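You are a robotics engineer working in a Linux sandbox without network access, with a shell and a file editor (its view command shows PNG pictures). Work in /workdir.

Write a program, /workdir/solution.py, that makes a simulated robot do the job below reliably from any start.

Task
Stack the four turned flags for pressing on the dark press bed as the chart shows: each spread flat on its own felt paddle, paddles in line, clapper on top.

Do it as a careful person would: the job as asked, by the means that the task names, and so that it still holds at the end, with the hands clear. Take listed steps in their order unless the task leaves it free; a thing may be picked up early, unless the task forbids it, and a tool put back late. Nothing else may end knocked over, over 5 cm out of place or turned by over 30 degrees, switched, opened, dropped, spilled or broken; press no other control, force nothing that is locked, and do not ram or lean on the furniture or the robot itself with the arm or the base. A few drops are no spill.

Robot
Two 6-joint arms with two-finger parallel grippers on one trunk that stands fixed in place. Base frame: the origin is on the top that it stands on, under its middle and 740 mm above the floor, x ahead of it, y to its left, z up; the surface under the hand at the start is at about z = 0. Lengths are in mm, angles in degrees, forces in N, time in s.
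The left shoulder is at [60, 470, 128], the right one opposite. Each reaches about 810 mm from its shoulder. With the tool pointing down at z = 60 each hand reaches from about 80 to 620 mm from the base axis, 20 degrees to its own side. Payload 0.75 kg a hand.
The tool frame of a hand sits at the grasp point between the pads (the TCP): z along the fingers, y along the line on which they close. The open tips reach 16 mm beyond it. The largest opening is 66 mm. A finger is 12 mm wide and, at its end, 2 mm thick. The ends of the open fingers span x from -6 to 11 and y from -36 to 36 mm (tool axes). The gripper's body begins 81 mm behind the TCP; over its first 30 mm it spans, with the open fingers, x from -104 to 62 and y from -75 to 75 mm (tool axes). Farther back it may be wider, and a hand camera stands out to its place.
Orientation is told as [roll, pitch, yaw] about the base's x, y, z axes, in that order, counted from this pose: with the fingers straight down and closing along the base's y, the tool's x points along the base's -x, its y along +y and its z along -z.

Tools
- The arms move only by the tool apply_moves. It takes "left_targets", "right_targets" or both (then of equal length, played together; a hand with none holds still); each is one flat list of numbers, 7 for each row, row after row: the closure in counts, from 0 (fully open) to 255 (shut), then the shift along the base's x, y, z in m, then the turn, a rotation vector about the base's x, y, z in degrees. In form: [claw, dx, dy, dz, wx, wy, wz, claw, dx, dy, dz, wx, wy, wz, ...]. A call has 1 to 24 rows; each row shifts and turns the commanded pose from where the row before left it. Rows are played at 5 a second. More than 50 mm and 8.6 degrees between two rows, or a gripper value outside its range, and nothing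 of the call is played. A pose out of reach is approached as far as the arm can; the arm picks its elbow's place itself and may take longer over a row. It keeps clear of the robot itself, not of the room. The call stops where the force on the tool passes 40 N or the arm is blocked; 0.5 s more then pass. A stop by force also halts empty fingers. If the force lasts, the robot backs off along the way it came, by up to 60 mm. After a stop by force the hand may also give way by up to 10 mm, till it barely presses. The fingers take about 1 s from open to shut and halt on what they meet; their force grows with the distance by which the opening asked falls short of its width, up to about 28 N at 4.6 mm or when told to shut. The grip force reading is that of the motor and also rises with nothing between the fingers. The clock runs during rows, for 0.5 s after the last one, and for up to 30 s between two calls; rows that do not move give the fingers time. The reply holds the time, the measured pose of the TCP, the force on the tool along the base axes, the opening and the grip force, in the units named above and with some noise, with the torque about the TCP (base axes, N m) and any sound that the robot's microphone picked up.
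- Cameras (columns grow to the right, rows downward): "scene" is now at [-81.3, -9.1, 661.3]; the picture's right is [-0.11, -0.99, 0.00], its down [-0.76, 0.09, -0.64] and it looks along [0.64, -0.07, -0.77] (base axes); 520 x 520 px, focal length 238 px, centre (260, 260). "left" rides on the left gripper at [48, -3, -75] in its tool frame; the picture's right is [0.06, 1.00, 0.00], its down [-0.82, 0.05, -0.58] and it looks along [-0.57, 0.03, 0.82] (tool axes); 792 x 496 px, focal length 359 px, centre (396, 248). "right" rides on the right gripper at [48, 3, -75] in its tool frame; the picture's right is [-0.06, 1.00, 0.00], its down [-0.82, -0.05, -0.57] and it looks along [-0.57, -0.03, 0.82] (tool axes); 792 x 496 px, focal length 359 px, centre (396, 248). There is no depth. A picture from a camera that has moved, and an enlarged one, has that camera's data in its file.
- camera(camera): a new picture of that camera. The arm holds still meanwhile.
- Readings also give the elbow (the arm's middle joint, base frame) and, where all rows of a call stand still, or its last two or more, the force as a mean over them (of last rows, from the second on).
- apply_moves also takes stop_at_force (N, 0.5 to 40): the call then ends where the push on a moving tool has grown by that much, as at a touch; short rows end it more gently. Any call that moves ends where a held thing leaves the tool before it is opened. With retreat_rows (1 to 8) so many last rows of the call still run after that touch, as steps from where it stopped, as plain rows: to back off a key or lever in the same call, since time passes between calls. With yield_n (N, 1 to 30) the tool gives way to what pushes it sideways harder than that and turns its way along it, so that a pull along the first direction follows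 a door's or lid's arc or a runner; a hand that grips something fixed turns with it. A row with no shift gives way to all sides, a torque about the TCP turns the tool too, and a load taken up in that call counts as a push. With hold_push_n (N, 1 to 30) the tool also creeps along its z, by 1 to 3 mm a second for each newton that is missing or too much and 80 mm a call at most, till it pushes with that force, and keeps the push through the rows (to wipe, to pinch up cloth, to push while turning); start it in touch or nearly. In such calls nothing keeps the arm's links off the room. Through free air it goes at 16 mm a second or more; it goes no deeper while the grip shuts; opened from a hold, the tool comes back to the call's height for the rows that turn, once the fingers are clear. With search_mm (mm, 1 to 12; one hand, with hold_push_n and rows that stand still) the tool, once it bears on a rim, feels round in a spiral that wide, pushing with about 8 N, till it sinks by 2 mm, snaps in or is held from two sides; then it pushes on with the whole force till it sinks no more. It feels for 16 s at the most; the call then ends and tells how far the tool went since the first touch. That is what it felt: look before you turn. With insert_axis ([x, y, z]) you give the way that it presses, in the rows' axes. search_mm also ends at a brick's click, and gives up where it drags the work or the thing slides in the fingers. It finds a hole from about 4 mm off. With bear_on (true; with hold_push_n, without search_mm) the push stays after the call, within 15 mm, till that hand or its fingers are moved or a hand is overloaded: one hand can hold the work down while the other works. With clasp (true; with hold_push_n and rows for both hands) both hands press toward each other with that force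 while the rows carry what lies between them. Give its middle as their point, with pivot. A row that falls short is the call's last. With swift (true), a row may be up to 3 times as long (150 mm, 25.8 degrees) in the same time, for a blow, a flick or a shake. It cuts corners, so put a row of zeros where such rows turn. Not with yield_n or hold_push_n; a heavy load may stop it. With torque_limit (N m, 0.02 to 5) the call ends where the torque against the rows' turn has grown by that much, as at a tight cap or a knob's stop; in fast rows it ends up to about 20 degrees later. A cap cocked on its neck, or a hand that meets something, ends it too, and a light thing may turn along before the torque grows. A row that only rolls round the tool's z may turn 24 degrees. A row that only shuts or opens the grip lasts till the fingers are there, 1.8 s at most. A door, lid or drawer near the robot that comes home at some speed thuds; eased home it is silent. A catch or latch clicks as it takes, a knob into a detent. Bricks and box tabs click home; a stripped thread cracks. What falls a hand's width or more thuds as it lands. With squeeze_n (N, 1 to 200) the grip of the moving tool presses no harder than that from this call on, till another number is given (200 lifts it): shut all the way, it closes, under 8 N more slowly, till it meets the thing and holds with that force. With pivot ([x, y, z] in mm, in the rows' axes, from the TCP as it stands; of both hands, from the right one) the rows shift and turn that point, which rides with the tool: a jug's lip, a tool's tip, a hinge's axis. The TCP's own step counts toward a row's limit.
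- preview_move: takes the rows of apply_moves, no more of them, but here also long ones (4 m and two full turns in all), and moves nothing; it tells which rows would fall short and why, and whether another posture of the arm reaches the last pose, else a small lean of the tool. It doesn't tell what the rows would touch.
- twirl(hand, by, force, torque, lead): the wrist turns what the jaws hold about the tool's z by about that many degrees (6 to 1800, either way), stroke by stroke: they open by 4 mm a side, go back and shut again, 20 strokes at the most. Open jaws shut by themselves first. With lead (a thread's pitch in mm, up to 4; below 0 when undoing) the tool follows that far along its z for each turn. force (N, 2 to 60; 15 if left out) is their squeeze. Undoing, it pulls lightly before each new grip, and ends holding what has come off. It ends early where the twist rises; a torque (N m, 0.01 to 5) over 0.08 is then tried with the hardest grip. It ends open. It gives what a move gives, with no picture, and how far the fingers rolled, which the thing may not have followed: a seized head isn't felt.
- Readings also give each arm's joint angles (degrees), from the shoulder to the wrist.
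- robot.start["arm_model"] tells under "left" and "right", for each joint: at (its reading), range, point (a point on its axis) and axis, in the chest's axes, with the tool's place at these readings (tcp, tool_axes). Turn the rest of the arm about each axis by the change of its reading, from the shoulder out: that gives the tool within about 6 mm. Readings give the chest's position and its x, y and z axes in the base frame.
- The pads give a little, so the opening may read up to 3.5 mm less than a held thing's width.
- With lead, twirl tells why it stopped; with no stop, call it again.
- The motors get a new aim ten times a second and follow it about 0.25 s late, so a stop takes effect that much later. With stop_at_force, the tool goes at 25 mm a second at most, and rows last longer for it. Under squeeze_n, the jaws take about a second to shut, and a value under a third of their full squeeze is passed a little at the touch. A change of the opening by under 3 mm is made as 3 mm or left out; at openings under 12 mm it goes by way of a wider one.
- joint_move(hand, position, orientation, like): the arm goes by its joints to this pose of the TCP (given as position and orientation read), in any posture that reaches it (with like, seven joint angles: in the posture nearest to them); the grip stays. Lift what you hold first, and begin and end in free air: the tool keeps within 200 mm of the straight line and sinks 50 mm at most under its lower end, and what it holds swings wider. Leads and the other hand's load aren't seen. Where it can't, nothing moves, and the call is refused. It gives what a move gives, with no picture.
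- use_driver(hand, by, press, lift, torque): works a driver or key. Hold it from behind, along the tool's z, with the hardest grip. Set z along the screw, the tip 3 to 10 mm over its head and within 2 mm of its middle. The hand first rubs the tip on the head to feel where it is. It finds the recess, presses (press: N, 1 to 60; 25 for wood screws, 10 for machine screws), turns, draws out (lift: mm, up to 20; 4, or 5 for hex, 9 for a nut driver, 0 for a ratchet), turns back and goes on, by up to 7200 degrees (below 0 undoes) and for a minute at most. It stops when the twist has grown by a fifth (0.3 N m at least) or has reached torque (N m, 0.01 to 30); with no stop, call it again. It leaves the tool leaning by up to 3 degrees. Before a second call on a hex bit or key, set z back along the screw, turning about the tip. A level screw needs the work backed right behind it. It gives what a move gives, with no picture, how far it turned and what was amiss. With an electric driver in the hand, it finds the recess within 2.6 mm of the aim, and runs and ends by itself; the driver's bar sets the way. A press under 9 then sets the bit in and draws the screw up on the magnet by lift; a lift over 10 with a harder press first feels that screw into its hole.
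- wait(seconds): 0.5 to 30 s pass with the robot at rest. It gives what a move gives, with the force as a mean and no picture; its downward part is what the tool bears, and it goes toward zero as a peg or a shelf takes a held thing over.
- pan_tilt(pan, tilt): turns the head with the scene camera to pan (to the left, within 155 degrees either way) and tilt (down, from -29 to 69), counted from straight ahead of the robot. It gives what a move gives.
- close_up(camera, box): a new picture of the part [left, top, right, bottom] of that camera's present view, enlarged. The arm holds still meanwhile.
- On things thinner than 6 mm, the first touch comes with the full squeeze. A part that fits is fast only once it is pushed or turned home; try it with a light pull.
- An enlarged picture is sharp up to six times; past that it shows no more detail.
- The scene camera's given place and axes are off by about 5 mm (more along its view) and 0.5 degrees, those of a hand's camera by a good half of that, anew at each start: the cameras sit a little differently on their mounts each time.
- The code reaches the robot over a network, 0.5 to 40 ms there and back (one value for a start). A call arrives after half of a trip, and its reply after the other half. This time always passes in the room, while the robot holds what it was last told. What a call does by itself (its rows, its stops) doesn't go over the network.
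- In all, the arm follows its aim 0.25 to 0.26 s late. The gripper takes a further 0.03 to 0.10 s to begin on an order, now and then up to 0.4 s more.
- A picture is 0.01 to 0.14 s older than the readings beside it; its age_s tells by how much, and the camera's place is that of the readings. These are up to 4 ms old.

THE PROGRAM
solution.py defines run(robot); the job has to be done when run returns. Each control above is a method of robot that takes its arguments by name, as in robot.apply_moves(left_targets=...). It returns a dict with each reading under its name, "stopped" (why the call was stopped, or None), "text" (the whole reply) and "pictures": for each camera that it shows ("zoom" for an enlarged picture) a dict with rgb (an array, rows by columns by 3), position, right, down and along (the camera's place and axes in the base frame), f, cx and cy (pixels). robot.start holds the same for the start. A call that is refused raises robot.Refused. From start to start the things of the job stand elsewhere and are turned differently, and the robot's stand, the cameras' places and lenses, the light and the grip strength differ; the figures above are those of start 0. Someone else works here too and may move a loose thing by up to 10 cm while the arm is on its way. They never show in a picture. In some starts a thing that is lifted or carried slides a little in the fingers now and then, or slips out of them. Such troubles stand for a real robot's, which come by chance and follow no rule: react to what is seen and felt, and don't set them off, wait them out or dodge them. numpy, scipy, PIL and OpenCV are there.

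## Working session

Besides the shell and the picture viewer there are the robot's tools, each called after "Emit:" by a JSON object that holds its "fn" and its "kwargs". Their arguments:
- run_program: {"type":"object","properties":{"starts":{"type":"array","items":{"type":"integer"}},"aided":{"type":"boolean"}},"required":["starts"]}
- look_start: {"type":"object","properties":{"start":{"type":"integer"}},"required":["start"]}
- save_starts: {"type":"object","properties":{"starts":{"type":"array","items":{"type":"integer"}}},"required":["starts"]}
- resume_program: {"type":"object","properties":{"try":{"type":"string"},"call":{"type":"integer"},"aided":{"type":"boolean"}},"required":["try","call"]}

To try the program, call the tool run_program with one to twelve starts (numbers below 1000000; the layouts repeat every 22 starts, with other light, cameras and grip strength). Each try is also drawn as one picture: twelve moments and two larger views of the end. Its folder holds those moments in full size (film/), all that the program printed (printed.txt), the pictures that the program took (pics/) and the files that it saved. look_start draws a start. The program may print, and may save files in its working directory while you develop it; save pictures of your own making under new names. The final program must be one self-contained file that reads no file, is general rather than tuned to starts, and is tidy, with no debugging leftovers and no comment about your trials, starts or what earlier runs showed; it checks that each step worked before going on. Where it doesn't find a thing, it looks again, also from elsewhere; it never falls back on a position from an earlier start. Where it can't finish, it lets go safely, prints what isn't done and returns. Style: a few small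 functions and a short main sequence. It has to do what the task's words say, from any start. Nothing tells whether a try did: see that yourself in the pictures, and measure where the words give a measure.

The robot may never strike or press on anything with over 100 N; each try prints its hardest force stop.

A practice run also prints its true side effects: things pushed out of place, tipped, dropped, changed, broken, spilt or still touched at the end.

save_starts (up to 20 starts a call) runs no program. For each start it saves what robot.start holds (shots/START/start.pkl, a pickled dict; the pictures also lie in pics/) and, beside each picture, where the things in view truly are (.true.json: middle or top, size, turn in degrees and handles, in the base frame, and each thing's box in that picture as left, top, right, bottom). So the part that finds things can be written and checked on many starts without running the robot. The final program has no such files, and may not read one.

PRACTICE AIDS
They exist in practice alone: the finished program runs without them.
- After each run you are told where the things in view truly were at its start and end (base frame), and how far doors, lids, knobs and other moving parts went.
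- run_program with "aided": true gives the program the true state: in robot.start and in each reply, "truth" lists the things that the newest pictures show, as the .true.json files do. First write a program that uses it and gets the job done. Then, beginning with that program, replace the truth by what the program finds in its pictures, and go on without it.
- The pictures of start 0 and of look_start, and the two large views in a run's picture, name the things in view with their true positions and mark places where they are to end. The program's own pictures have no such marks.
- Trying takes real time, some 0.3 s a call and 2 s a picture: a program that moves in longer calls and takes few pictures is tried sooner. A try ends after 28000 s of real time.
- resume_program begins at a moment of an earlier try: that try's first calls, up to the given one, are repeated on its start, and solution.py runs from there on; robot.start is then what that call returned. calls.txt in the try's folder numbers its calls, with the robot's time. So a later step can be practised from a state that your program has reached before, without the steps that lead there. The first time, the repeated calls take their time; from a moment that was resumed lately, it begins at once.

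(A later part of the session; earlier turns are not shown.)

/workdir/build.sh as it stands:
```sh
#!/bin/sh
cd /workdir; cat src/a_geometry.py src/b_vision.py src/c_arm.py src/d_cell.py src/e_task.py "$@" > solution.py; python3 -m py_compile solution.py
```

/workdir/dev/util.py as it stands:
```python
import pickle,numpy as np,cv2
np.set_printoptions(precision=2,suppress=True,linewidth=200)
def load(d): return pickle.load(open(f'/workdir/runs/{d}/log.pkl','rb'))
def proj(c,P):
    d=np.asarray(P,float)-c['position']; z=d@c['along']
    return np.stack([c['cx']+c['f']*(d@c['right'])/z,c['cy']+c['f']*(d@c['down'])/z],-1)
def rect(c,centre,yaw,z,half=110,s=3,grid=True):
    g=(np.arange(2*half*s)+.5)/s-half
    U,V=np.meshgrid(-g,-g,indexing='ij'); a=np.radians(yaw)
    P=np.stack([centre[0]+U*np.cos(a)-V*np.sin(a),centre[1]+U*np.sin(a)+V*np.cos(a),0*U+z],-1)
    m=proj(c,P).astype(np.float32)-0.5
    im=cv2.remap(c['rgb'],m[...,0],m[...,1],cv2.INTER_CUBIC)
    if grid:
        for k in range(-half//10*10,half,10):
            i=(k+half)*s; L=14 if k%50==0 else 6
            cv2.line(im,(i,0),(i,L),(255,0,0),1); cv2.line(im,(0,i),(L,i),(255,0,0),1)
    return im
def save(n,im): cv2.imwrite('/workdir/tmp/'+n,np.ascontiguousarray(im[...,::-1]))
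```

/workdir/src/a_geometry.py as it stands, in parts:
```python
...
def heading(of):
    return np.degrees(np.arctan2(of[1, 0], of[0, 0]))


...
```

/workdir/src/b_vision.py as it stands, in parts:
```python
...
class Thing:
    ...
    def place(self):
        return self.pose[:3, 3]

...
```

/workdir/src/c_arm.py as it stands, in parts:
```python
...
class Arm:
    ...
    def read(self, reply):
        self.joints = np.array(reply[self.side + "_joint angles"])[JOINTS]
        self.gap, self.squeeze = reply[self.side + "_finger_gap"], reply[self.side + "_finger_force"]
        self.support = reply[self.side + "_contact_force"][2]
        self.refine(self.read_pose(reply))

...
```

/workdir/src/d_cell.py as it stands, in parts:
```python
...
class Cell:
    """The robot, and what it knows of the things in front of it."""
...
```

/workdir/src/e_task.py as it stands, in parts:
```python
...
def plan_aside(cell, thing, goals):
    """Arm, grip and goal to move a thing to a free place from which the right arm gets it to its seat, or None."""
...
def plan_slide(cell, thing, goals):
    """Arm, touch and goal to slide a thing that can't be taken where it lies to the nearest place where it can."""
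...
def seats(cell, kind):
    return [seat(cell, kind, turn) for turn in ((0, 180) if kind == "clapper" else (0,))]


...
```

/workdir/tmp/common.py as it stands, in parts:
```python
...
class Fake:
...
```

```bash
cd /workdir && cat tmp/p1.py; cat src/c_arm.py; cat dev/hook.py; cat tmp/sum.sh; ls runs | tail -30
```

```text
exec(open('/workdir/tmp/common.py').read())
import pickle
r='057_start10898'; L=load(r); K=pickle.load(open(f'/workdir/runs/{r}/looks.pkl','rb'))
c=Cell(Fake(L)); k=K[-1]; T=[Thing(a,b) for a,b,_,_ in k['things']]
c.board,c.bed,c.stack,c.loose=T[0],T[1],[t for t in T[2:] if t.place[2]>30],[t for t in T[2:] if t.place[2]<30]
t=[x for x in c.loose if x.kind=='paddle'][0]; arm=c.left; print(t.place,heading(t.pose),c.board.place)
def why(grip,gap=54):
    h=t.pose@grip; J=[arm.joints_for(x,COMFORT) for x in (h,h@pose(z=HOVER),raised(h,30))]; J0=arm.joints_for(h)
    P=apply(h,hand_points(gap))
    return [j is not None for j in J],None if J0 is None else J0.round().tolist(),None if J0 is None else round(arm.elbow(J0)[1]),'ymax',P[:,1].max().round(),'guard',norm(apply(h,GUARD)[:,:2]-(60,470),axis=1).min().round(),'pts',norm(P[:,:2]-(60,470),axis=1).min().round(),has_room(c,t,h,gap)
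for lean in (0,12,24,35):
    for g in grips(t,lean): print(lean,round(heading(g)),round(g[2,0],1),*why(g))
for x in (0,30,50,-30):
    print(x,c.board.distance(apply(t.pose,(x,0,10))))
    for turn in range(0,360,60): print('  ',turn,*why(pose(x,0,10.7,turn)@TIPS))
print(arm.limits.T)
# ---------------------------------------------------------------- arms

JOINTS = [0, 1, 3, 4, 5, 6]                           # the joints that move, of the seven read
SAG = np.array([0, 1.0, 0.35, 0, 0, 0])               # how far gravity draws each past its aim
PLAY = np.array([0.12, 0.8, 0.4, 0.15, 0.18, 0.12])   # how far friction holds each back
JOINT_DOUBT = np.array([0.5, 0.6, 0.6, 2, 1.2, 3])    # how far a joint may be from its reading
DRIFT = np.array([3, 3, 2.5, 0.35, 0.35, 0.35])       # what that leaves unexplained, per 300 mm
ELBOW_ROOM = 513                                      # beyond this y an elbow is too near the side wall
WIDEST = 66
TIPS = pose(z=16)                                     # the hand, seen from between its fingertips
FINGER = np.array([*product((-6, 5), (0, 3), [-16]), *product((-21, 22), (5.5, 38), [42])])
RACK = np.array([*product((-25, 28), (7, 60), (43, 60))])
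BODY = np.array([*product((-62, 20, 104), (-75, 0, 75), [81]), *product((-70, -40), (-20, 20), [60])])


def moving_parts(gap):
    """The corners of both fingers and of the racks that carry them."""
    return np.array([(part + (0, gap / 2, 0)) * (1, side, 1) for part in (FINGER, RACK) for side in (-1, 1)])


def fingertip_error(picture, mount):
    """How far from their given place the open fingertips appear to the hand's camera."""
    view, brightness = View(picture, np.eye(4), mount), cv2.GaussianBlur(picture["rgb"], (0, 0), 0.8).max(2)
    corners, rays = np.array([[-6, -33, -16], [-6, 33, -16]]), []
    for side, (column, row) in zip((-1, 1), view.project(corners).astype(int) - (45, 35)):
        window = brightness[row:row + 95, column:column + 90]
        dark = np.uint8(window < min(0.45 * np.percentile(window, 85), 75))
        labels = cv2.connectedComponents(cv2.morphologyEx(dark, cv2.MORPH_OPEN, np.ones((2, 2))))[1]
        rows, columns = np.nonzero(labels == np.bincount(labels[labels > 0], minlength=1).argmax())
        tip = (rows + side * columns / 2).argmin()
        rays.append(mount[:3, :3] @ [*((column + columns[tip], row + rows[tip]) - view.centre) / view.focus, 1])
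    depths = np.linalg.lstsq(np.c_[-rays[0], rays[1]], corners[1] - corners[0], rcond=None)[0]
    return mount[:3, 3] + depths @ rays / 2 - corners.mean(0)


class Arm:
    """One arm: its kinematics, moves that allow for friction, and its true pose as seen."""

    def __init__(self, robot, side):
        self.robot, self.side = robot, side
        model, chest = robot.start["arm_model"][side], robot.start["chest position"]
        self.home, self.limits, self.axes, self.pivots = (
            np.array(model[key], float)[JOINTS] for key in ("at", "range", "axis", "point"))
        self.axes /= norm(self.axes, axis=1)[:, None]
        self.pivots += chest
        self.at_home = self.read_pose(robot.start)
        self.mount = inv(self.at_home) @ camera_pose(robot.start["pictures"][side])
        self.tip_errors = [fingertip_error(robot.start["pictures"][side], self.mount)]
        self.no_go = []                        # poses of which it has fallen short
        self.load = self.origin = None         # what it holds, and where that lay
        self.grip = self.first_grip = None     # the hand's pose on the load, now and when taken
        self.opening, self.way = WIDEST, np.array([0, 1, 1, 0, 0, 0])
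        self.error = np.zeros(12)    # of each joint, then of the hand as a twist
        self.doubt = self.first_doubt = spread(*JOINT_DOUBT, 5, 5, 5, 0.4, 0.4, 0.4)
        self.read(robot.start)
        self.forget_aim()

    def read_pose(self, reply):
        roll, pitch, yaw = reply[self.side + "_orientation"]
        return pose(*reply[self.side + "_position"], yaw, pitch, roll)

    def read(self, reply):
        self.joints = np.array(reply[self.side + "_joint angles"])[JOINTS]
        self.gap, self.squeeze = reply[self.side + "_finger_gap"], reply[self.side + "_finger_force"]
        self.support = reply[self.side + "_contact_force"][2]
        self.refine(self.read_pose(reply))

    def refine(self, hand):
        joints = self.solve(hand, self.joints)
        if abs(joints - self.joints).max() < 2:
            self.joints = joints

    @property
    def holding(self):
        return self.gap > 0.9 and self.squeeze > 1.2

    def forward(self, joints):
        """The hand's pose at these joint angles, and its twist for one degree of each."""
        chain, axes, pivots = np.eye(4), [], []
        for axis, pivot, angle in zip(self.axes, self.pivots, joints - self.home):
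            axes.append(chain[:3, :3] @ axis)
            pivots.append(apply(chain, pivot))
            turn = rotation(axis * angle)
            chain = chain @ frame(pivot - turn @ pivot, turn)
        hand = chain @ self.at_home
        return hand, np.c_[np.radians(np.cross(axes, hand[:3, 3] - pivots)), axes].T

    def elbow(self, joints):
        waist, shoulder = (rotation(axis * angle) for axis, angle in zip(self.axes, (joints - self.home)[:2]))
        return self.pivots[1] + waist @ shoulder @ (self.pivots[2] - self.pivots[1])

    def solve(self, hand, joints):
        for _ in range(15):
            now, jacobian = self.forward(joints)
            step = np.linalg.lstsq(jacobian, between(now, hand), rcond=None)[0]
            joints = joints + np.clip(step, -25, 25)
            if abs(step).max() < 0.01:
                return joints
        return np.full(6, np.nan)

    def pose_at(self, joints):
        """Where the hand truly is at these readings, going by what its camera has seen."""
        return nudged(self.forward(joints + self.error[:6])[0], self.error[6:])

    @property
    def pose(self):
        return self.pose_at(self.joints)

    def joints_for(self, hand, margin=(1, 1, 4, 1, 1, 1)):
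        """The readings at which the hand truly has this pose, or None if it is out of reach."""
        x, y, z = apply(hand, (0, 0, 200)) - self.pivots[1]
        if norm((x, y, z)) > 630:
            return None
        bearing = np.degrees(np.arctan2(y, x))
        waist, roll = self.axes[0, 2] * np.array([bearing, wrapped(bearing - heading(hand))])
        joints = self.solve(nudged(hand, -self.error[6:]), np.array([waist, 15, 80, 0, 85, roll])) - self.error[:6]
        joints[5] = wrapped(joints[5])
        inside = (joints > self.limits[:, 0] + margin) & (joints < self.limits[:, 1] - margin)
        return joints if inside.all() else None

    def reachable(self, hand):
        """The pose, or if there is no straight way to it, one that is upright or a little nearer or farther."""
        inward = unit((self.pivots[1] - hand[:3, 3]) * (1, 1, 0))
        options = (pose(*way * inward) @ one for way in (0, 20, -20, 40, -40, 70, 100)
                   for one in (hand, pose(*hand[:3, 3], heading(hand))))
        return next((one for one in options if self.line(self.joints, one) is not None), hand)

    def view(self):
        picture = self.robot.camera(camera=self.side)["pictures"][self.side]
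        self.refine(camera_pose(picture) @ inv(self.mount))
        if self.gap > WIDEST - 1:
            self.tip_errors.append(fingertip_error(picture, self.mount))
        errors = [error for error in self.tip_errors if norm(error) < 16] or [np.zeros(3)]
        view = View(picture, self.pose, pose(*-np.median(errors, 0)) @ self.mount)
        for part in moving_parts(self.gap):
            view.mask(apply(self.pose, part))
        return view

    @property
    def error_effect(self):
        return np.c_[self.forward(self.joints)[1], np.eye(6)]

    @property
    def pose_doubt(self):
        return self.error_effect @ self.doubt @ self.error_effect.T

    def learn(self, correction, remaining):
        """Put a correction of the hand's pose down to errors of the joints (a Kalman step)."""
        gain = self.doubt @ self.error_effect.T @ inv(self.pose_doubt)
        self.doubt = self.doubt - gain @ (self.pose_doubt - remaining) @ gain.T
        self.error = self.error + gain @ correction

    def forget_aim(self):
        """Estimate the commanded joints anew, after the robot has changed them by itself."""
        self.aim = self.joints - SAG + PLAY * self.way

    def play(self, twists, **options):
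        """Play rows of shifts and turns; a stop is trouble."""
        rows = [[round(255 * (1 - self.opening / WIDEST)), *twist[:3] / 1000, *twist[3:]] for twist in twists]
        for first in range(0, len(rows), 24):
            targets = {self.side + "_targets": np.ravel(rows[first:first + 24]).tolist()}
            reply = self.robot.apply_moves(**targets, **options)
            self.read(reply)
            if reply["stopped"]:
                self.forget_aim()
                raise Trouble(f"the {self.side} arm was stopped: {reply['stopped']}")

    def line(self, start, hand, stride=30, pivot=(0, 0, 0)):
        """Joint angles that take a point of the hand along a straight line, gently at both ends.

        The hand turns about the vertical, so that a level load stays level.
        """
        goal = self.joints_for(hand)
        if goal is None:
            return None
        first, last = (self.forward(joints)[0] @ pose(*pivot) for joints in (start, goal))
        by_joints = self.axes[0, 2] * ((goal - start)[0] - (goal - start)[5])
        turn = by_joints + wrapped(heading(last) - heading(first) - by_joints)
        shift, lean = np.split(between(first, frame(last[:3, 3], rotation((0, 0, -turn)) @ last[:3, :3])), 2)
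        count, path = int(max(norm(shift) / stride, norm([turn, *lean / 2]) / 5.5)) + 1, [start]
        for part in (1 - np.cos(np.linspace(0, np.pi, count + 1)[1:])) / 2:
            axes = rotation((0, 0, part * turn)) @ rotation(part * lean) @ first[:3, :3]
            path.append(self.solve(frame(first[:3, 3] + part * shift - axes @ pivot, axes), path[-1]))
            inside = (path[-1] > self.limits[:, 0] - 1) & (path[-1] < self.limits[:, 1] + 1)
            if not inside.all() or self.elbow(path[-1])[1] > max(ELBOW_ROOM, self.elbow(start)[1] + 2):
                return None
        return path[1:]

    def follow(self, hand, stride, pivot=(0, 0, 0), **options):
        """Play a line to the pose, each joint aimed past its friction; returns the joints' miss."""
        path = self.line(self.joints, hand, stride, pivot)
        if path is None:
            raise Trouble(f"the {self.side} arm can't reach {hand[:3, 3].round()}")
        twists, last = [], self.joints
        for joints in path:
            moving = abs(joints - last) > 0.12
            self.way, last = np.where(moving, np.sign(joints - last), self.way), np.where(moving, joints, last)
            aim = np.where(moving, joints - SAG + PLAY * self.way, self.aim)
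            twist, self.aim = between(self.forward(self.aim)[0], self.forward(aim)[0]), aim
            parts = int(max(norm(twist[:3]) / 49, norm(twist[3:]) / 8.5)) + 1
            twists += [twist / parts] * parts
        travelled = sum(norm(twist[:3]) / 300 + norm(twist[3:]) / 90 for twist in twists)
        self.doubt = self.doubt + travelled * spread(*np.zeros(6), *DRIFT)
        self.play(twists, **options)
        return self.joints - path[-1]

    def move(self, hand, stride=30, within=12, pivot=(0, 0, 0)):
        """Go straight to the pose, and correct what is left down to about `within` mm."""
        for bearable in (35, 20, 20, within + 7):
            lag = self.follow(hand, stride, pivot)
            self.aim = self.aim + 0.6 * lag.clip(-1.5, 1.5)
            miss = between(self.pose, hand)
            miss = max(norm(miss[:3]), 2.5 * norm(miss[3:]))
            if miss > bearable:
                self.forget_aim()
                self.no_go.append(hand)
                raise Trouble(f"the {self.side} arm fell short of {hand[:3, 3].round()}")
            if miss < within:
                return

    def touch_down(self, hand, force):
        """Sink onto a pose in short steps until something bears the hand, then push steadily."""
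        self.move(raised(hand, 11), 8, within=1.5)
        free = min(self.support, 5)
        for height in range(6, -11, -2):
            self.follow(raised(hand, height), 4)
            if self.support > max(free, 3) + 3:
                break
        self.press(force, 4)

    def press(self, force, rows, **options):
        """Hold a steady push on what is below."""
        before = self.pose
        self.play([np.zeros(6)] * rows, hold_push_n=force, insert_axis=[0, 0, -1], **options)
        self.aim = self.solve(raised(self.forward(self.aim)[0], (self.pose - before)[2, 3]), self.aim)

    def fingers(self, opening):
        if opening != self.opening:
            self.opening = opening
            self.play([np.zeros(6)], squeeze_n=200)




import pickle
np.set_printoptions(precision=1,suppress=True,linewidth=200)
SYM=dict(bed=90,clapper=180,board=180)
def true_things(r):
    T=[]
    for t in r.get('truth',[]):
        c=np.array(t['centre'],float); nm=t['name']
        if 'paddle' in nm: o=Thing('paddle',pose(c[0],c[1],c[2]-7,t['yaw']+90)@pose(18))
        elif 'bed' in nm: o=Thing('bed',pose(c[0],c[1],c[2]-12,t['yaw']))
        elif 'board' in nm: o=Thing('board',pose(c[0],c[1],0,t['yaw']+90))
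        elif 'clapper' in nm: o=Thing('clapper',pose(c[0],c[1],c[2]-28,t['yaw']+90))
        elif 'flag' in nm:
            C=np.array(t['own_corners'][:3]); m=C.mean(0); d=m-C[2]; o=Thing(nm.split()[1],pose(m[0],m[1],m[2]-1,np.degrees(np.arctan2(d[1],d[0]))))
        else: continue
        o.raw=t; T.append(o)
    return T
class Log:
    def __init__(s,robot): s.r=robot; s.start=robot.start; s.Refused=robot.Refused; s.log=[('start',{},robot.start)]; s.last=robot.start; s.f=open('dev.txt','w'); s.T=true_things(robot.start); s.looks=[]
    def __getattr__(s,n):
        def f(**k):
            r=getattr(s.r,n)(**k); s.log.append((n,k,r)); s.last=r if 'time_s' in r else s.last
            if r.get('pictures'): s.T=true_things(r)
            if r.get('stopped') or r.get('sound'): s.say('!!',r.get('stopped'),r.get('sound'))
            return r
        return f
    def say(s,*a): print(len(s.log)-1,'t%.0f'%s.last['time_s'],*a,file=s.f,flush=True)
    def save(s): pickle.dump(s.log,open('log.pkl','wb')); pickle.dump(s.looks,open('looks.pkl','wb'))
def brief(p): return '(%.0f %.0f %.0f|%.0f t%.1f)'%(*p[:3,3],heading(p),tilt(p))
def versus(rb,t):
    O=[o for o in rb.T if o.kind==t.kind]
    if not O: return ''
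    o=min(O,key=lambda o:norm(o.place-t.place)); e=t.place-o.place
    return 'err[%.0f %.0f %.0f|%.0f] T%s %s'%(*e,wrapped(heading(t.pose)-heading(o.pose),SYM.get(t.kind,360)),o.raw.get('tilt',''),o.raw.get('lies_open',''))
def wrap(owner,name,after=None,before=None):
    old=owner[name] if isinstance(owner,dict) else getattr(owner,name)
    def new(*a,**k):
        c=before(*a,**k) if before else None
        try: r=old(*a,**k)
        except Trouble as e: LOG.say('  xx',name,e); raise
        if after: after(c,r,*a,**k)
        return r
    owner.__setitem__(name,new) if isinstance(owner,dict) else setattr(owner,name,new)
def keep(c,arm,view,target):
    LOG.looks.append(dict(call=len(LOG.log)-1,side=arm.side,carrier=view.carrier,mount=view.mount,gap=arm.gap,target=c.things.index(target) if target in c.things else None,things=[(t.kind,t.pose,t.matched,t.shown) for t in c.things]))
def looked(p,v,c,arm,target=None):
    target=target or arm.load; keep(c,arm,v,target); O=c.besides(target)
    LOG.say('  look',arm.side[0],between(p,arm.pose),'%d/%d'%(sum(t.matched for t in O),sum(t.shown for t in O)),*([target.kind,'%d/%d'%(target.matched,target.shown),brief(target.pose),versus(LOG,target)] if target else []))
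wrap(Cell,'look',looked,lambda c,arm,target=None:arm.pose)
wrap(Cell,'survey',lambda p,r,c:LOG.say('survey stack',len(c.stack),*[t.kind[:3]+brief(t.pose) for t in c.things]))
wrap(Arm,'move',lambda n,r,a,h,*x,**k:LOG.say('    move',a.side[0],brief(h),'n%d'%(len(LOG.log)-n),between(a.pose,h),'F',np.array(LOG.last[a.side+'_contact_force']).round()),lambda *a,**k:len(LOG.log))
wrap(Arm,'press',lambda n,r,a,*x,**k:LOG.say('    press',brief(a.pose),'gap',a.gap,'F',LOG.last[a.side+'_contact_force']))
wrap(Arm,'follow',lambda n,r,a,h,st,*x,**k:LOG.say('      step',brief(h),between(a.pose,h)[:3],'Fz',a.support) if st==4 else 0)
G=globals()
for nm in ('move_rigid','move_flag','slide'):
    wrap(G,nm,None,lambda c,arm,t,g,goal,nm=nm:LOG.say(nm,arm.side,t.kind,brief(t.pose),'grip',brief(g),'to',brief(goal() if callable(goal) else goal)))
wrap(G,'take_hold',lambda p,r,arm,*a:LOG.say('  hold gap',arm.gap))
wrap(G,'check_load',lambda p,r,c,arm:LOG.say('  grip change',between(p,arm.grip),'gap',arm.gap),lambda c,arm:arm.grip)
wrap(G,'add_layer',lambda p,r,c,kind:LOG.say('DONE',kind,len(c.stack)))
wrap(G,'pat_down',None,lambda c,a,t:LOG.say('pat_down'))
wrap(G,'inspect',None,lambda c,t:LOG.say('inspect',t.kind))
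wrap(G,'shift_bed',lambda p,r,c:LOG.say('shift_bed',c.bed_pushed,brief(c.bed.pose)) if c.bed_pushed else 0)
wrap(G,'misfit',lambda p,r,c,t:LOG.say('  seated',r.max()<1,between(np.eye(4),inv(seat(c,t.kind))@t.pose)) if norm(t.place-c.top.place)<80 else 0)
def flagtruth(name):
    O=[t for t in LOG.T if t.kind==name]; P=[t for t in LOG.T if t.kind=='paddle']
    if not O or not P: return '?'
    o=O[0]; P=min(P,key=lambda t:norm(t.place-o.place+(0,0,13)))
    return '%s %s'%(apply(inv(P.pose),o.raw['own_corners'][:3]).round().astype(int).tolist(),o.raw['lies_open'])
wrap(Cell,'locate',lambda p,r,c,arm,t:LOG.say('  RES',t.kind,flagtruth(t.kind),'%d/%d'%(t.matched,t.shown)) if t.kind in PRINTS and t.place[2]>30 else 0)
wrap(G,'smooth',None,lambda c,t:LOG.say('smooth',t.kind))
wrap(G,'clear_away',None,lambda c,t:LOG.say('clear_away',t.kind))
wrap(G,'laid_out',lambda p,r,v,pad:LOG.say('  length','%.0f'%(100*r[1]),brief(inv(pad.pose)@r[0]) if r[1] else ''))
TRIES=9
_run=run
def run(robot):
    global LOG
    LOG=Log(robot)
    try: _run(LOG)
    except BaseException:
        import traceback; LOG.say(traceback.format_exc()); print('CRASH')
    finally:
        LOG.camera(camera='scene'); P=sorted([t for t in LOG.T if t.kind in('paddle','clapper')],key=lambda t:t.place[2])
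        LOG.say('END',*['%s%s'%(t.kind[0],between(np.eye(4),inv(P[0].pose)@t.pose)[[0,1,2,5]].round().astype(int)) for t in P[1:]],*[n+flagtruth(n) for n in CHART_ORDER]); LOG.save()
#!/bin/bash
# brief account of runs
for d in /workdir/runs/$1*; do echo "== $(basename $d)"; grep -E "xx|!!|Error|slide |pat_|shift|smooth|clear_" $d/dev.txt | grep -v "xx add_layer\|xx move_flag\|xx move_rigid" | uniq -f2 | cut -c1-${2:-120} | head -${3:-30}; grep -E "VAR|length" $d/dev.txt | uniq | awk '{printf "%s ", $4}'; echo; grep DONE $d/dev.txt | tail -1; grep END $d/dev.txt; done
054_start4066
054_start5088
054_start6105
054_start7130
054_start8152
055_start1003
055_start5088
055_start6105
055_start8152
056_start1003
056_start6105
056_start8152
056_start9001
056_start9102
056_start9203
056_start9304
056_start9405
057_start10010
057_start10121
057_start10232
057_start10343
057_start10454
057_start10565
057_start10676
057_start10787
057_start10898
057_start11009
057_start11120
057_start11231
058_start10010
```

```bash
cd /workdir && cat tmp/common.py; cat > tmp/p2.py <<'E'
exec(open('/workdir/tmp/common.py').read())
import pickle,time
r='057_start10898'; L=load(r); K=pickle.load(open(f'/workdir/runs/{r}/looks.pkl','rb'))
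c=Cell(Fake(L)); k=K[-1]; T=[Thing(a,b) for a,b,_,_ in k['things']]
c.board,c.bed,c.stack,c.loose=T[0],T[1],[t for t in T[2:] if t.place[2]>30],[t for t in T[2:] if t.place[2]<30]
t=[x for x in c.loose if x.kind=='paddle'][0]; print(t.place,heading(t.pose),c.board.place, len(c.stack))
for lw in (0,8,16,24):
    c.leeway=lw; t0=time.time()
    goals=seats(c,'paddle')
    a=plan_aside(c,t,goals)
    try: s=plan_slide(c,t,goals)
    except Trouble as e: s=None
    print(lw,'aside',a and (a[0].side,a[2][:3,3].round()),'slide',s and (s[0].side,s[1][:3,3].round(),(s[2]-t.pose)[:3,3].round()),'%.1fs'%(time.time()-t0))
E
python3 tmp/p2.py
```

```text
import sys,time,glob; sys.path.insert(0,'/workdir/dev')
from util import load,save
for f in ('a_geometry','b_vision','c_arm'): exec(open(f'/workdir/src/{f}.py').read())
np.set_printoptions(precision=1,suppress=True,linewidth=200)
def truth(L,upto=None):
    T={}
    for n,k,r in L[:upto]:
        for t in r.get('truth',[]):
            c=np.array(t['centre'],float); nm=t['name']
            if 'paddle' in nm: T[nm,round(c[1]/10)]=Thing('paddle',pose(c[0],c[1],c[2]-7,t['yaw']+90)@pose(18))
            elif 'bed' in nm: T[nm]=Thing('bed',pose(c[0],c[1],c[2]-12,t['yaw']))
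            elif 'board' in nm: T[nm]=Thing('board',pose(c[0],c[1],0,t['yaw']+90))
            elif 'clapper' in nm: T[nm]=Thing('clapper',pose(c[0],c[1],c[2]-28,t['yaw']+90))
            elif 'flag' in nm:
                C=np.array(t['own_corners'][:3]); m=C.mean(0); d=m-C[2]; T[nm]=Thing(nm.split()[1],pose(m[0],m[1],0,np.degrees(np.arctan2(d[1],d[0]))))
    return list(T.values())
def mosaic(L):
    Z=[r['pictures']['zoom'] for n,k,r in L if n=='close_up'][:3]
    return dict(Z[0],rgb=np.hstack([z['rgb'] for z in Z]))
def draw(view,rgb,things):
    im=rgb.copy()
    for t in things:
        for u,v in view.project(outline(view,t,things)[:,:3]): cv2.circle(im,(int(u*8),int(v*8)),9,(255,0,255) if t.confirmed else (255,0,0),-1,cv2.LINE_AA,3)
    return im
SYM=dict(bed=90,clapper=180,board=180)
def cmp(t,T):
    o=min([o for o in T if o.kind==t.kind],key=lambda o:norm(o.place-t.place)); return np.r_[t.place-o.place,wrapped(heading(t.pose)-heading(o.pose),SYM.get(t.kind,360)),tilt(t.pose)]
RUNS=['012_start0']+['013_start%d'%i for i in (1,4,9,12,14,16,19)]
exec(open('/workdir/src/d_cell.py').read()); exec(open('/workdir/src/e_task.py').read())
class Fake:
    def __init__(s,L): s.L=L; s.start=L[0][2]; s.z=[r for n,k,r in L if n=='close_up']
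    def pan_tilt(s,**k): pass
    def camera(s,camera): return [r for n,k,r in s.L if n=='camera'][0] if camera=='scene' else s.pic
    def close_up(s,**k): return s.z.pop(0)
Cell.park=lambda s,a:None
[202.3 429.5  12. ] -103.06632118886995 [335.4  69.5   0. ] 6
0 aside None slide None 37.1s
8 aside ('left', array([238.,   0.,  12.])) slide None 29.3s
16 aside ('left', array([260., -22.,  12.])) slide None 29.9s
24 aside ('left', array([240., -22.,  12.])) slide None 34.6s
```

```bash
cd /workdir && ./build.sh dev/hook.py && python3 -c "print([(n,n%22) for n in (10898,10232,10010,12001,12112,12223,12334,12445,12556,12667,12778,12889)])"
```

```text
[(10898, 8), (10232, 2), (10010, 0), (12001, 11), (12112, 12), (12223, 13), (12334, 14), (12445, 15), (12556, 16), (12667, 17), (12778, 18), (12889, 19)]
```

Emit:
{"fn": "run_program", "kwargs": {"starts": [10898,10232,10010,12001,12112,12223,12334,12445,12556,12667], "aided": true}}

```text
start 10898: the program ran to its end; ended at 552 s after 297 calls; force stops 0; side effects: none; picture: runs/059_start10898/film.png
truly, at the start (base frame, mm): felt paddle middle [283.0, -28.0, 19.0], turned -91.0 degrees; felt paddle middle [285.0, 102.0, 19.0], turned -91.0 degrees; felt paddle middle [285.0, 256.0, 19.0], turned 100.0 degrees; felt paddle middle [217.0, 442.0, 19.0], turned 166.0 degrees; turned deer flag middle [394.0, -505.0, 1.0], its own corners [[420.0, -543.0, 1.0], [420.0, -467.0, 1.0], [320.0, -505.0, 1.0], [320.0, -505.0, 1.0]], 100% lying open; turned holly flag middle [267.0, -396.0, 1.0], its own corners [[291.0, -435.0, 1.0], [294.0, -360.0, 1.0], [193.0, -393.0, 0.0], [193.0, -393.0, 0.0]], 100% lying open; turned star flag middle [395.0, -394.0, 1.0], its own corners [[422.0,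 -432.0, 1.0], [420.0, -356.0, 1.0], [322.0, -394.0, 0.0], [322.0, -394.0, 0.0]], 100% lying open; turned forest flag middle [259.0, -521.0, 1.0], its own corners [[272.0, -565.0, 1.0], [295.0, -493.0, 1.0], [189.0, -500.0, 0.0], [189.0, -500.0, 0.0]], 100% lying open; wooden clapper middle [449.0, 34.0, 40.0], turned -1.0 degrees; dark press bed middle [325.0, -221.0, 24.0], turned -11.0 degrees; blue project board middle [345.0, 66.0, 6.0], turned -91.0 degrees
truly, at the end (base frame, mm): felt paddle middle [316.0, -220.0, 43.0], turned -101.0 degrees; felt paddle middle [316.0, -220.0, 56.0], turned -101.0 degrees; felt paddle middle [316.0, -219.0, 69.0], turned -101.0 degrees; felt paddle middle [295.0, -47.0, 31.0], turned 129.0 degrees; turned star flag middle [360.0, -226.0, 78.0], its own corners [[376.0, -265.0, 76.0], [391.0, -197.0, 83.0], [294.0, -217.0, 76.0], [294.0, -217.0, 76.0]], 100% lying open; turned forest flag middle [259.0, -521.0, 1.0], its own corners [[272.0, -565.0, 1.0], [295.0, -493.0, 1.0], [189.0, -500.0, 0.0], [189.0, -500.0, 0.0]], 100% lying open; wooden clapper middle [449.0, 34.0, 40.0], turned -1.0 degrees; dark press bed middle [325.0, -221.0, 24.0], turned -11.0 degrees
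Looking again: the fingers didn't get hold of the paddle
Looking again: no hand can get at the paddle
Looking again: the right arm was stopped: stopped in row 14 (right hand): the held thing left the tool; the commanded pose is now the measured one
Looking again: no hand can get at the paddle
Looking again: no hand can get at the paddle
Looking again: no hand can get at the paddle
Looking again: no hand can get at the paddle
Looking again: no hand can get at the paddle
Not stacked: paddle, forest, clapper

start 10232: the program ran to its end; ended at 459 s after 365 calls; force stops 0; side effects: none; picture: runs/059_start10232/film.png
truly, at the start (base frame, mm): felt paddle middle [210.0, -53.0, 19.0], turned 84.0 degrees; felt paddle middle [281.0, 72.0, 19.0], turned -91.0 degrees; felt paddle middle [258.0, 206.0, 19.0], turned -77.0 degrees; felt paddle middle [218.0, 374.0, 19.0], turned -81.0 degrees; turned deer flag middle [394.0, -505.0, 1.0], its own corners [[420.0, -543.0, 1.0], [420.0, -467.0, 1.0], [320.0, -505.0, 1.0], [320.0, -505.0, 1.0]], 100% lying open; turned holly flag middle [267.0, -396.0, 1.0], its own corners [[291.0, -435.0, 1.0], [294.0, -360.0, 1.0], [194.0, -393.0, 0.0], [194.0, -393.0, 0.0]], 100% lying open; turned star flag middle [395.0, -394.0, 1.0], its own corners [[422.0, -432.0, 1.0], [421.0, -356.0, 1.0], [322.0, -394.0, 0.0], [322.0, -394.0, 0.0]], 100% lying open; turned forest flag middle [259.0, -521.0, 1.0], its own corners [[272.0, -564.0, 1.0], [296.0, -493.0, 1.0], [189.0, -499.0, 0.0], [189.0, -499.0, 0.0]], 100% lying open; wooden clapper middle [445.0, 4.0, 40.0], turned -1.0 degrees; dark press bed middle [326.0, -260.0, 24.0], turned 49.0 degrees
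truly, at the end (base frame, mm): felt paddle middle [321.0, -254.0, 43.0], turned -132.0 degrees; felt paddle middle [320.0, -251.0, 56.0], turned -132.0 degrees; felt paddle middle [321.0, -250.0, 69.0], turned -132.0 degrees; felt paddle middle [320.0, -247.0, 82.0], turned -132.0 degrees; wooden clapper middle [338.0, -260.0, 117.0], turned 49.0 degrees; dark press bed middle [326.0, -260.0, 24.0], turned 49.0 degrees
Looking again: the left arm fell short of [174. 369.  51.]
Looking again: the left arm fell short of [171. 369.  51.]
Looking again: the left arm fell short of [168. 367.  31.]
The stack is complete.

start 10010: the program ran to its end; ended at 414 s after 333 calls; force stops 0; side effects: none; picture: runs/059_start10010/film.png
truly, at the start (base frame, mm): felt paddle middle [276.0, -47.0, 19.0], turned -91.0 degrees; felt paddle middle [279.0, 83.0, 19.0], turned -91.0 degrees; felt paddle middle [281.0, 212.0, 19.0], turned -91.0 degrees; felt paddle middle [266.0, 360.0, 19.0], turned -91.0 degrees; turned deer flag middle [394.0, -505.0, 1.0], its own corners [[420.0, -543.0, 1.0], [420.0, -467.0, 1.0], [320.0, -505.0, 1.0], [320.0, -505.0, 1.0]], 100% lying open; turned holly flag middle [267.0, -397.0, 1.0], its own corners [[291.0, -435.0, 1.0], [294.0, -360.0, 1.0], [193.0, -393.0, 0.0], [193.0, -393.0, 0.0]], 100% lying open; turned star flag middle [395.0, -394.0, 1.0], its own corners [[422.0, -432.0, 1.0], [420.0, -356.0, 1.0], [322.0, -394.0, 0.0], [322.0, -394.0, 0.0]], 100% lying open; turned forest flag middle [259.0, -521.0, 1.0], its own corners [[272.0, -565.0, 1.0], [295.0, -493.0, 1.0], [189.0, -500.0, 0.0], [189.0, -500.0, 0.0]], 100% lying open; wooden clapper middle [428.0, -49.0, 40.0], turned -172.0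 degrees; dark press bed middle [319.0, -324.0, 22.0], turned 22.0 degrees
truly, at the end (base frame, mm): felt paddle middle [308.0, -291.0, 41.0], turned -80.0 degrees; felt paddle middle [308.0, -291.0, 55.0], turned -81.0 degrees; felt paddle middle [306.0, -292.0, 68.0], turned -81.0 degrees; felt paddle middle [305.0, -292.0, 81.0], turned -81.0 degrees; wooden clapper middle [319.0, -288.0, 116.0], turned 99.0 degrees; dark press bed middle [316.0, -284.0, 23.0], turned 12.0 degrees
The stack is complete.

start 12001: the program ran to its end; ended at 396 s after 327 calls; force stops 0; side effects: none; picture: runs/059_start12001/film.png
truly, at the start (base frame, mm): felt paddle middle [282.0, -35.0, 19.0], turned -90.0 degrees; felt paddle middle [281.0, 95.0, 19.0], turned -90.0 degrees; felt paddle middle [280.0, 225.0, 19.0], turned -90.0 degrees; felt paddle middle [266.0, 403.0, 19.0], turned 99.0 degrees; turned deer flag middle [394.0, -505.0, 1.0], its own corners [[420.0, -543.0, 1.0], [420.0, -467.0, 1.0], [320.0, -505.0, 1.0], [320.0, -505.0, 1.0]], 100% lying open; turned holly flag middle [267.0, -396.0, 1.0], its own corners [[291.0, -435.0, 1.0], [294.0, -360.0, 1.0], [193.0, -393.0, 0.0], [193.0, -393.0, 0.0]], 100% lying open; turned star flag middle [395.0, -394.0, 1.0], its own corners [[422.0, -432.0, 1.0], [420.0, -356.0, 1.0], [322.0, -394.0, 0.0], [322.0, -394.0, 0.0]], 100% lying open; turned forest flag middle [259.0, -521.0, 1.0], its own corners [[272.0, -565.0, 1.0], [295.0, -493.0, 1.0], [189.0, -500.0, 0.0], [189.0, -500.0, 0.0]], 100% lying open; wooden clapper middle [444.0, 132.0, 40.0], turned -2.0 degrees; dark press bed middle [319.0, -247.0, 24.0], turned -101.0 degrees; blue project board middle [341.0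, 60.0, 6.0], turned -90.0 degrees; pressing chart middle [625.0, 95.0, 133.0], turned -92.0 degrees
truly, at the end (base frame, mm): felt paddle middle [315.0, -245.0, 43.0], turned -100.0 degrees; felt paddle middle [316.0, -245.0, 56.0], turned -101.0 degrees; felt paddle middle [315.0, -244.0, 69.0], turned -100.0 degrees; felt paddle middle [314.0, -244.0, 82.0], turned -101.0 degrees; wooden clapper middle [335.0, -250.0, 117.0], turned -100.0 degrees; dark press bed middle [319.0, -247.0, 24.0], turned -101.0 degrees
The stack is complete.

start 12112: the program ran to its end; ended at 444 s after 353 calls; force stops 0; side effects: none; picture: runs/059_start12112/film.png
truly, at the start (base frame, mm): felt paddle middle [278.0, -59.0, 19.0], turned -89.0 degrees; felt paddle middle [275.0, 71.0, 19.0], turned -89.0 degrees; felt paddle middle [273.0, 201.0, 19.0], turned -89.0 degrees; felt paddle middle [245.0, 357.0, 19.0], turned -55.0 degrees; turned deer flag middle [394.0, -505.0, 1.0], its own corners [[420.0, -543.0, 1.0], [420.0, -467.0, 1.0], [320.0, -505.0, 1.0], [320.0, -505.0, 1.0]], 100% lying open; turned holly flag middle [267.0, -396.0, 1.0], its own corners [[291.0, -435.0, 1.0], [294.0, -360.0, 1.0], [194.0, -393.0, 0.0], [194.0, -393.0, 0.0]], 100% lying open; turned star flag middle [395.0, -394.0, 1.0], its own corners [[422.0, -432.0, 1.0], [421.0, -356.0, 1.0], [322.0, -394.0, 0.0], [322.0, -394.0, 0.0]], 100% lying open; turned forest flag middle [259.0, -521.0, 1.0], its own corners [[272.0, -564.0, 1.0], [296.0, -493.0, 1.0], [189.0, -499.0, 0.0], [189.0, -499.0, 0.0]], 100% lying open; wooden clapper middle [433.0, 92.0, 40.0], turned 85.0 degrees; dark press bed middle [312.0, -238.0, 24.0], turned -89.0 degrees
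truly, at the end (base frame, mm): felt paddle middle [306.0, -239.0, 43.0], turned -89.0 degrees; felt paddle middle [304.0, -241.0, 56.0], turned -89.0 degrees; felt paddle middle [304.0, -241.0, 69.0], turned -89.0 degrees; felt paddle middle [303.0, -240.0, 82.0], turned -89.0 degrees; wooden clapper middle [321.0, -239.0, 117.0], turned -88.0 degrees; dark press bed middle [312.0, -238.0, 24.0], turned -89.0 degrees
Looking again: the right arm was stopped: stopped in row 6 (right hand): the held thing left the tool; the commanded pose is now the measured one
The stack is complete.

start 12223: the program ran to its end; ended at 540 s after 415 calls; force stops 0; side effects: none; picture: runs/059_start12223/film.png
truly, at the start (base frame, mm): felt paddle middle [290.0, -62.0, 19.0], turned -90.0 degrees; felt paddle middle [291.0, 68.0, 19.0], turned -90.0 degrees; felt paddle middle [321.0, 221.0, 19.0], turned 94.0 degrees; felt paddle middle [251.0, 384.0, 19.0], turned -108.0 degrees; turned deer flag middle [394.0, -505.0, 1.0], its own corners [[420.0, -543.0, 1.0], [420.0, -467.0, 1.0], [320.0, -505.0, 1.0], [320.0, -505.0, 1.0]], 100% lying open; turned holly flag middle [267.0, -396.0, 1.0], its own corners [[291.0, -435.0, 1.0], [294.0, -360.0, 1.0], [194.0, -393.0, 0.0], [194.0, -393.0, 0.0]], 100% lying open; turned star flag middle [395.0, -394.0, 1.0], its own corners [[422.0, -432.0, 1.0], [421.0, -356.0, 1.0], [322.0, -394.0, 0.0], [322.0, -394.0, 0.0]], 100% lying open; turned forest flag middle [259.0, -521.0, 1.0], its own corners [[272.0, -564.0, 1.0], [296.0, -493.0, 1.0], [189.0, -499.0, 0.0], [189.0, -499.0, 0.0]], 100% lying open; wooden clapper middle [452.0, 55.0, 40.0], turned -161.0 degrees; dark press bed middle [364.0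, -302.0, 23.0], turned 177.0 degrees; blue project board middle [351.0, 33.0, 6.0], turned -90.0 degrees; pressing chart middle [625.0, 50.0, 133.0], turned -90.0 degrees
truly, at the end (base frame, mm): felt paddle middle [351.0, -272.0, 42.0], turned -91.0 degrees; felt paddle middle [351.0, -273.0, 55.0], turned -91.0 degrees; felt paddle middle [351.0, -274.0, 68.0], turned -91.0 degrees; felt paddle middle [351.0, -273.0, 81.0], turned -90.0 degrees; wooden clapper middle [370.0, -274.0, 116.0], turned 90.0 degrees; dark press bed middle [359.0, -270.0, 23.0], turned 180.0 degrees
Looking again: the star is not where it was
The stack is complete.

start 12334: the program ran to its end; ended at 417 s after 327 calls; force stops 0; side effects: none; picture: runs/059_start12334/film.png
truly, at the start (base frame, mm): felt paddle middle [290.0, -45.0, 19.0], turned -90.0 degrees; felt paddle middle [169.0, 95.0, 16.0], turned -93.0 degrees; felt paddle middle [290.0, 215.0, 19.0], turned -90.0 degrees; felt paddle middle [276.0, 395.0, 19.0], turned -113.0 degrees; turned deer flag middle [394.0, -505.0, 1.0], its own corners [[420.0, -543.0, 1.0], [420.0, -467.0, 1.0], [320.0, -505.0, 1.0], [320.0, -505.0, 1.0]], 100% lying open; turned holly flag middle [267.0, -396.0, 1.0], its own corners [[291.0, -435.0, 1.0], [294.0, -360.0, 1.0], [193.0, -393.0, 0.0], [193.0, -393.0, 0.0]], 100% lying open; turned star flag middle [395.0, -394.0, 1.0], its own corners [[422.0, -432.0, 1.0], [420.0, -356.0, 1.0], [322.0, -394.0, 0.0], [322.0, -394.0, 0.0]], 100% lying open; turned forest flag middle [259.0, -521.0, 1.0], its own corners [[272.0, -565.0, 1.0], [295.0, -493.0, 1.0], [189.0, -500.0, 0.0], [189.0, -500.0, 0.0]], 100% lying open; wooden clapper middle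 [426.0, 77.0, 40.0], turned -104.0 degrees; dark press bed middle [312.0, -229.0, 24.0], turned 20.0 degrees; blue project board middle [350.0, 50.0, 6.0], turned -90.0 degrees; pressing chart middle [625.0, 50.0, 133.0], turned -90.0 degrees
truly, at the end (base frame, mm): felt paddle middle [304.0, -233.0, 43.0], turned -70.0 degrees; felt paddle middle [305.0, -233.0, 56.0], turned -71.0 degrees; felt paddle middle [303.0, -232.0, 69.0], turned -70.0 degrees; felt paddle middle [301.0, -234.0, 82.0], turned -70.0 degrees; wooden clapper middle [318.0, -228.0, 117.0], turned 110.0 degrees; dark press bed middle [312.0, -229.0, 24.0], turned 20.0 degrees
The stack is complete.

start 12445: the program ran to its end; ended at 417 s after 328 calls; force stops 0; side effects: none; picture: runs/059_start12445/film.png
truly, at the start (base frame, mm): felt paddle middle [236.0, -48.0, 19.0], turned -87.0 degrees; felt paddle middle [271.0, 86.0, 19.0], turned -92.0 degrees; felt paddle middle [276.0, 216.0, 19.0], turned -92.0 degrees; felt paddle middle [293.0, 376.0, 19.0], turned 39.0 degrees; turned deer flag middle [394.0, -505.0, 1.0], its own corners [[420.0, -543.0, 1.0], [420.0, -467.0, 1.0], [320.0, -505.0, 1.0], [320.0, -505.0, 1.0]], 100% lying open; turned holly flag middle [267.0, -396.0, 1.0], its own corners [[291.0, -435.0, 1.0], [294.0, -360.0, 1.0], [193.0, -393.0, 0.0], [193.0, -393.0, 0.0]], 100% lying open; turned star flag middle [395.0, -394.0, 1.0], its own corners [[422.0, -432.0, 1.0], [420.0, -356.0, 1.0], [322.0, -394.0, 0.0], [322.0, -394.0, 0.0]], 100% lying open; turned forest flag middle [259.0, -521.0, 1.0], its own corners [[272.0, -565.0, 1.0], [295.0, -493.0, 1.0], [189.0, -500.0, 0.0], [189.0, -500.0, 0.0]], 100% lying open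; wooden clapper middle [434.0, 15.0, 40.0], turned -2.0 degrees; dark press bed middle [311.0, -268.0, 24.0], turned -69.0 degrees
truly, at the end (base frame, mm): felt paddle middle [294.0, -236.0, 43.0], turned -70.0 degrees; felt paddle middle [293.0, -238.0, 56.0], turned -69.0 degrees; felt paddle middle [293.0, -237.0, 69.0], turned -69.0 degrees; felt paddle middle [292.0, -237.0, 83.0], turned -68.0 degrees; wooden clapper middle [305.0, -228.0, 117.0], turned -68.0 degrees; dark press bed middle [301.0, -233.0, 24.0], turned -70.0 degrees
The stack is complete.

start 12556: the program ran to its end; ended at 445 s after 324 calls; force stops 0; side effects: none; picture: runs/059_start12556/film.png
truly, at the start (base frame, mm): felt paddle middle [283.0, -41.0, 19.0], turned -90.0 degrees; felt paddle middle [283.0, 89.0, 19.0], turned -90.0 degrees; felt paddle middle [282.0, 219.0, 19.0], turned -90.0 degrees; felt paddle middle [294.0, 429.0, 19.0], turned -5.0 degrees; turned deer flag middle [394.0, -505.0, 1.0], its own corners [[420.0, -543.0, 1.0], [420.0, -467.0, 1.0], [320.0, -505.0, 1.0], [320.0, -505.0, 1.0]], 100% lying open; turned holly flag middle [267.0, -396.0, 1.0], its own corners [[291.0, -435.0, 1.0], [294.0, -360.0, 1.0], [194.0, -393.0, 0.0], [194.0, -393.0, 0.0]], 100% lying open; turned star flag middle [395.0, -394.0, 1.0], its own corners [[422.0, -432.0, 1.0], [421.0, -356.0, 1.0], [322.0, -394.0, 0.0], [322.0, -394.0, 0.0]], 100% lying open; turned forest flag middle [259.0, -521.0, 1.0], its own corners [[272.0, -564.0, 1.0], [296.0, -493.0, 1.0], [189.0, -499.0, 0.0], [189.0, -499.0, 0.0]], 100% lying open; wooden clapper middle [446.0, -97.0, 40.0], turned 104.0 degrees; dark press bed middle [372.0, -296.0, 23.0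], turned 104.0 degrees
truly, at the end (base frame, mm): felt paddle middle [362.0, -277.0, 42.0], turned -78.0 degrees; felt paddle middle [361.0, -279.0, 55.0], turned -78.0 degrees; felt paddle middle [360.0, -279.0, 68.0], turned -78.0 degrees; felt paddle middle [358.0, -280.0, 81.0], turned -77.0 degrees; wooden clapper middle [372.0, -278.0, 116.0], turned 103.0 degrees; dark press bed middle [370.0, -277.0, 23.0], turned 102.0 degrees
The stack is complete.

start 12667: the program ran to its end; ended at 468 s after 399 calls; force stops 1, the hardest at 49 N; side effects: none; picture: runs/059_start12667/film.png
truly, at the start (base frame, mm): felt paddle middle [255.0, 9.0, 19.0], turned -94.0 degrees; felt paddle middle [264.0, 139.0, 19.0], turned -94.0 degrees; felt paddle middle [272.0, 268.0, 19.0], turned -94.0 degrees; felt paddle middle [282.0, 449.0, 19.0], turned 153.0 degrees; turned deer flag middle [394.0, -505.0, 1.0], its own corners [[420.0, -543.0, 1.0], [420.0, -467.0, 1.0], [320.0, -505.0, 1.0], [320.0, -505.0, 1.0]], 100% lying open; turned holly flag middle [267.0, -396.0, 1.0], its own corners [[291.0, -435.0, 1.0], [294.0, -360.0, 1.0], [194.0, -393.0, 0.0], [194.0, -393.0, 0.0]], 100% lying open; turned star flag middle [395.0, -394.0, 1.0], its own corners [[422.0, -432.0, 1.0], [421.0, -356.0, 1.0], [322.0, -394.0, 0.0], [322.0, -394.0, 0.0]], 100% lying open; turned forest flag middle [259.0, -521.0, 1.0], its own corners [[272.0, -564.0, 1.0], [296.0, -493.0, 1.0], [189.0, -499.0, 0.0], [189.0, -499.0, 0.0]], 100% lying open; wooden clapper middle [424.0, 62.0, 40.0], turned -4.0 degrees; dark press bed middle [334.0, -222.0, 24.0], turned -166.0 degrees; blue project board middle [321.0, 100.0, 6.0], turned -94.0 degrees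; pressing chart middle [621.0, 48.0, 133.0], turned -91.0 degrees
truly, at the end (base frame, mm): felt paddle middle [327.0, -225.0, 43.0], turned -76.0 degrees; felt paddle middle [327.0, -222.0, 56.0], turned -74.0 degrees; felt paddle middle [327.0, -221.0, 69.0], turned -75.0 degrees; felt paddle middle [327.0, -222.0, 82.0], turned -74.0 degrees; wooden clapper middle [343.0, -216.0, 117.0], turned -74.0 degrees; dark press bed middle [334.0, -222.0, 24.0], turned -166.0 degrees
Looking again: the left arm was stopped: stopped in row 1 (left hand): the force on the tool passed its limit at 49 N (the readings are from after the stop); the commanded pose is now the measured one
The stack is complete.
```

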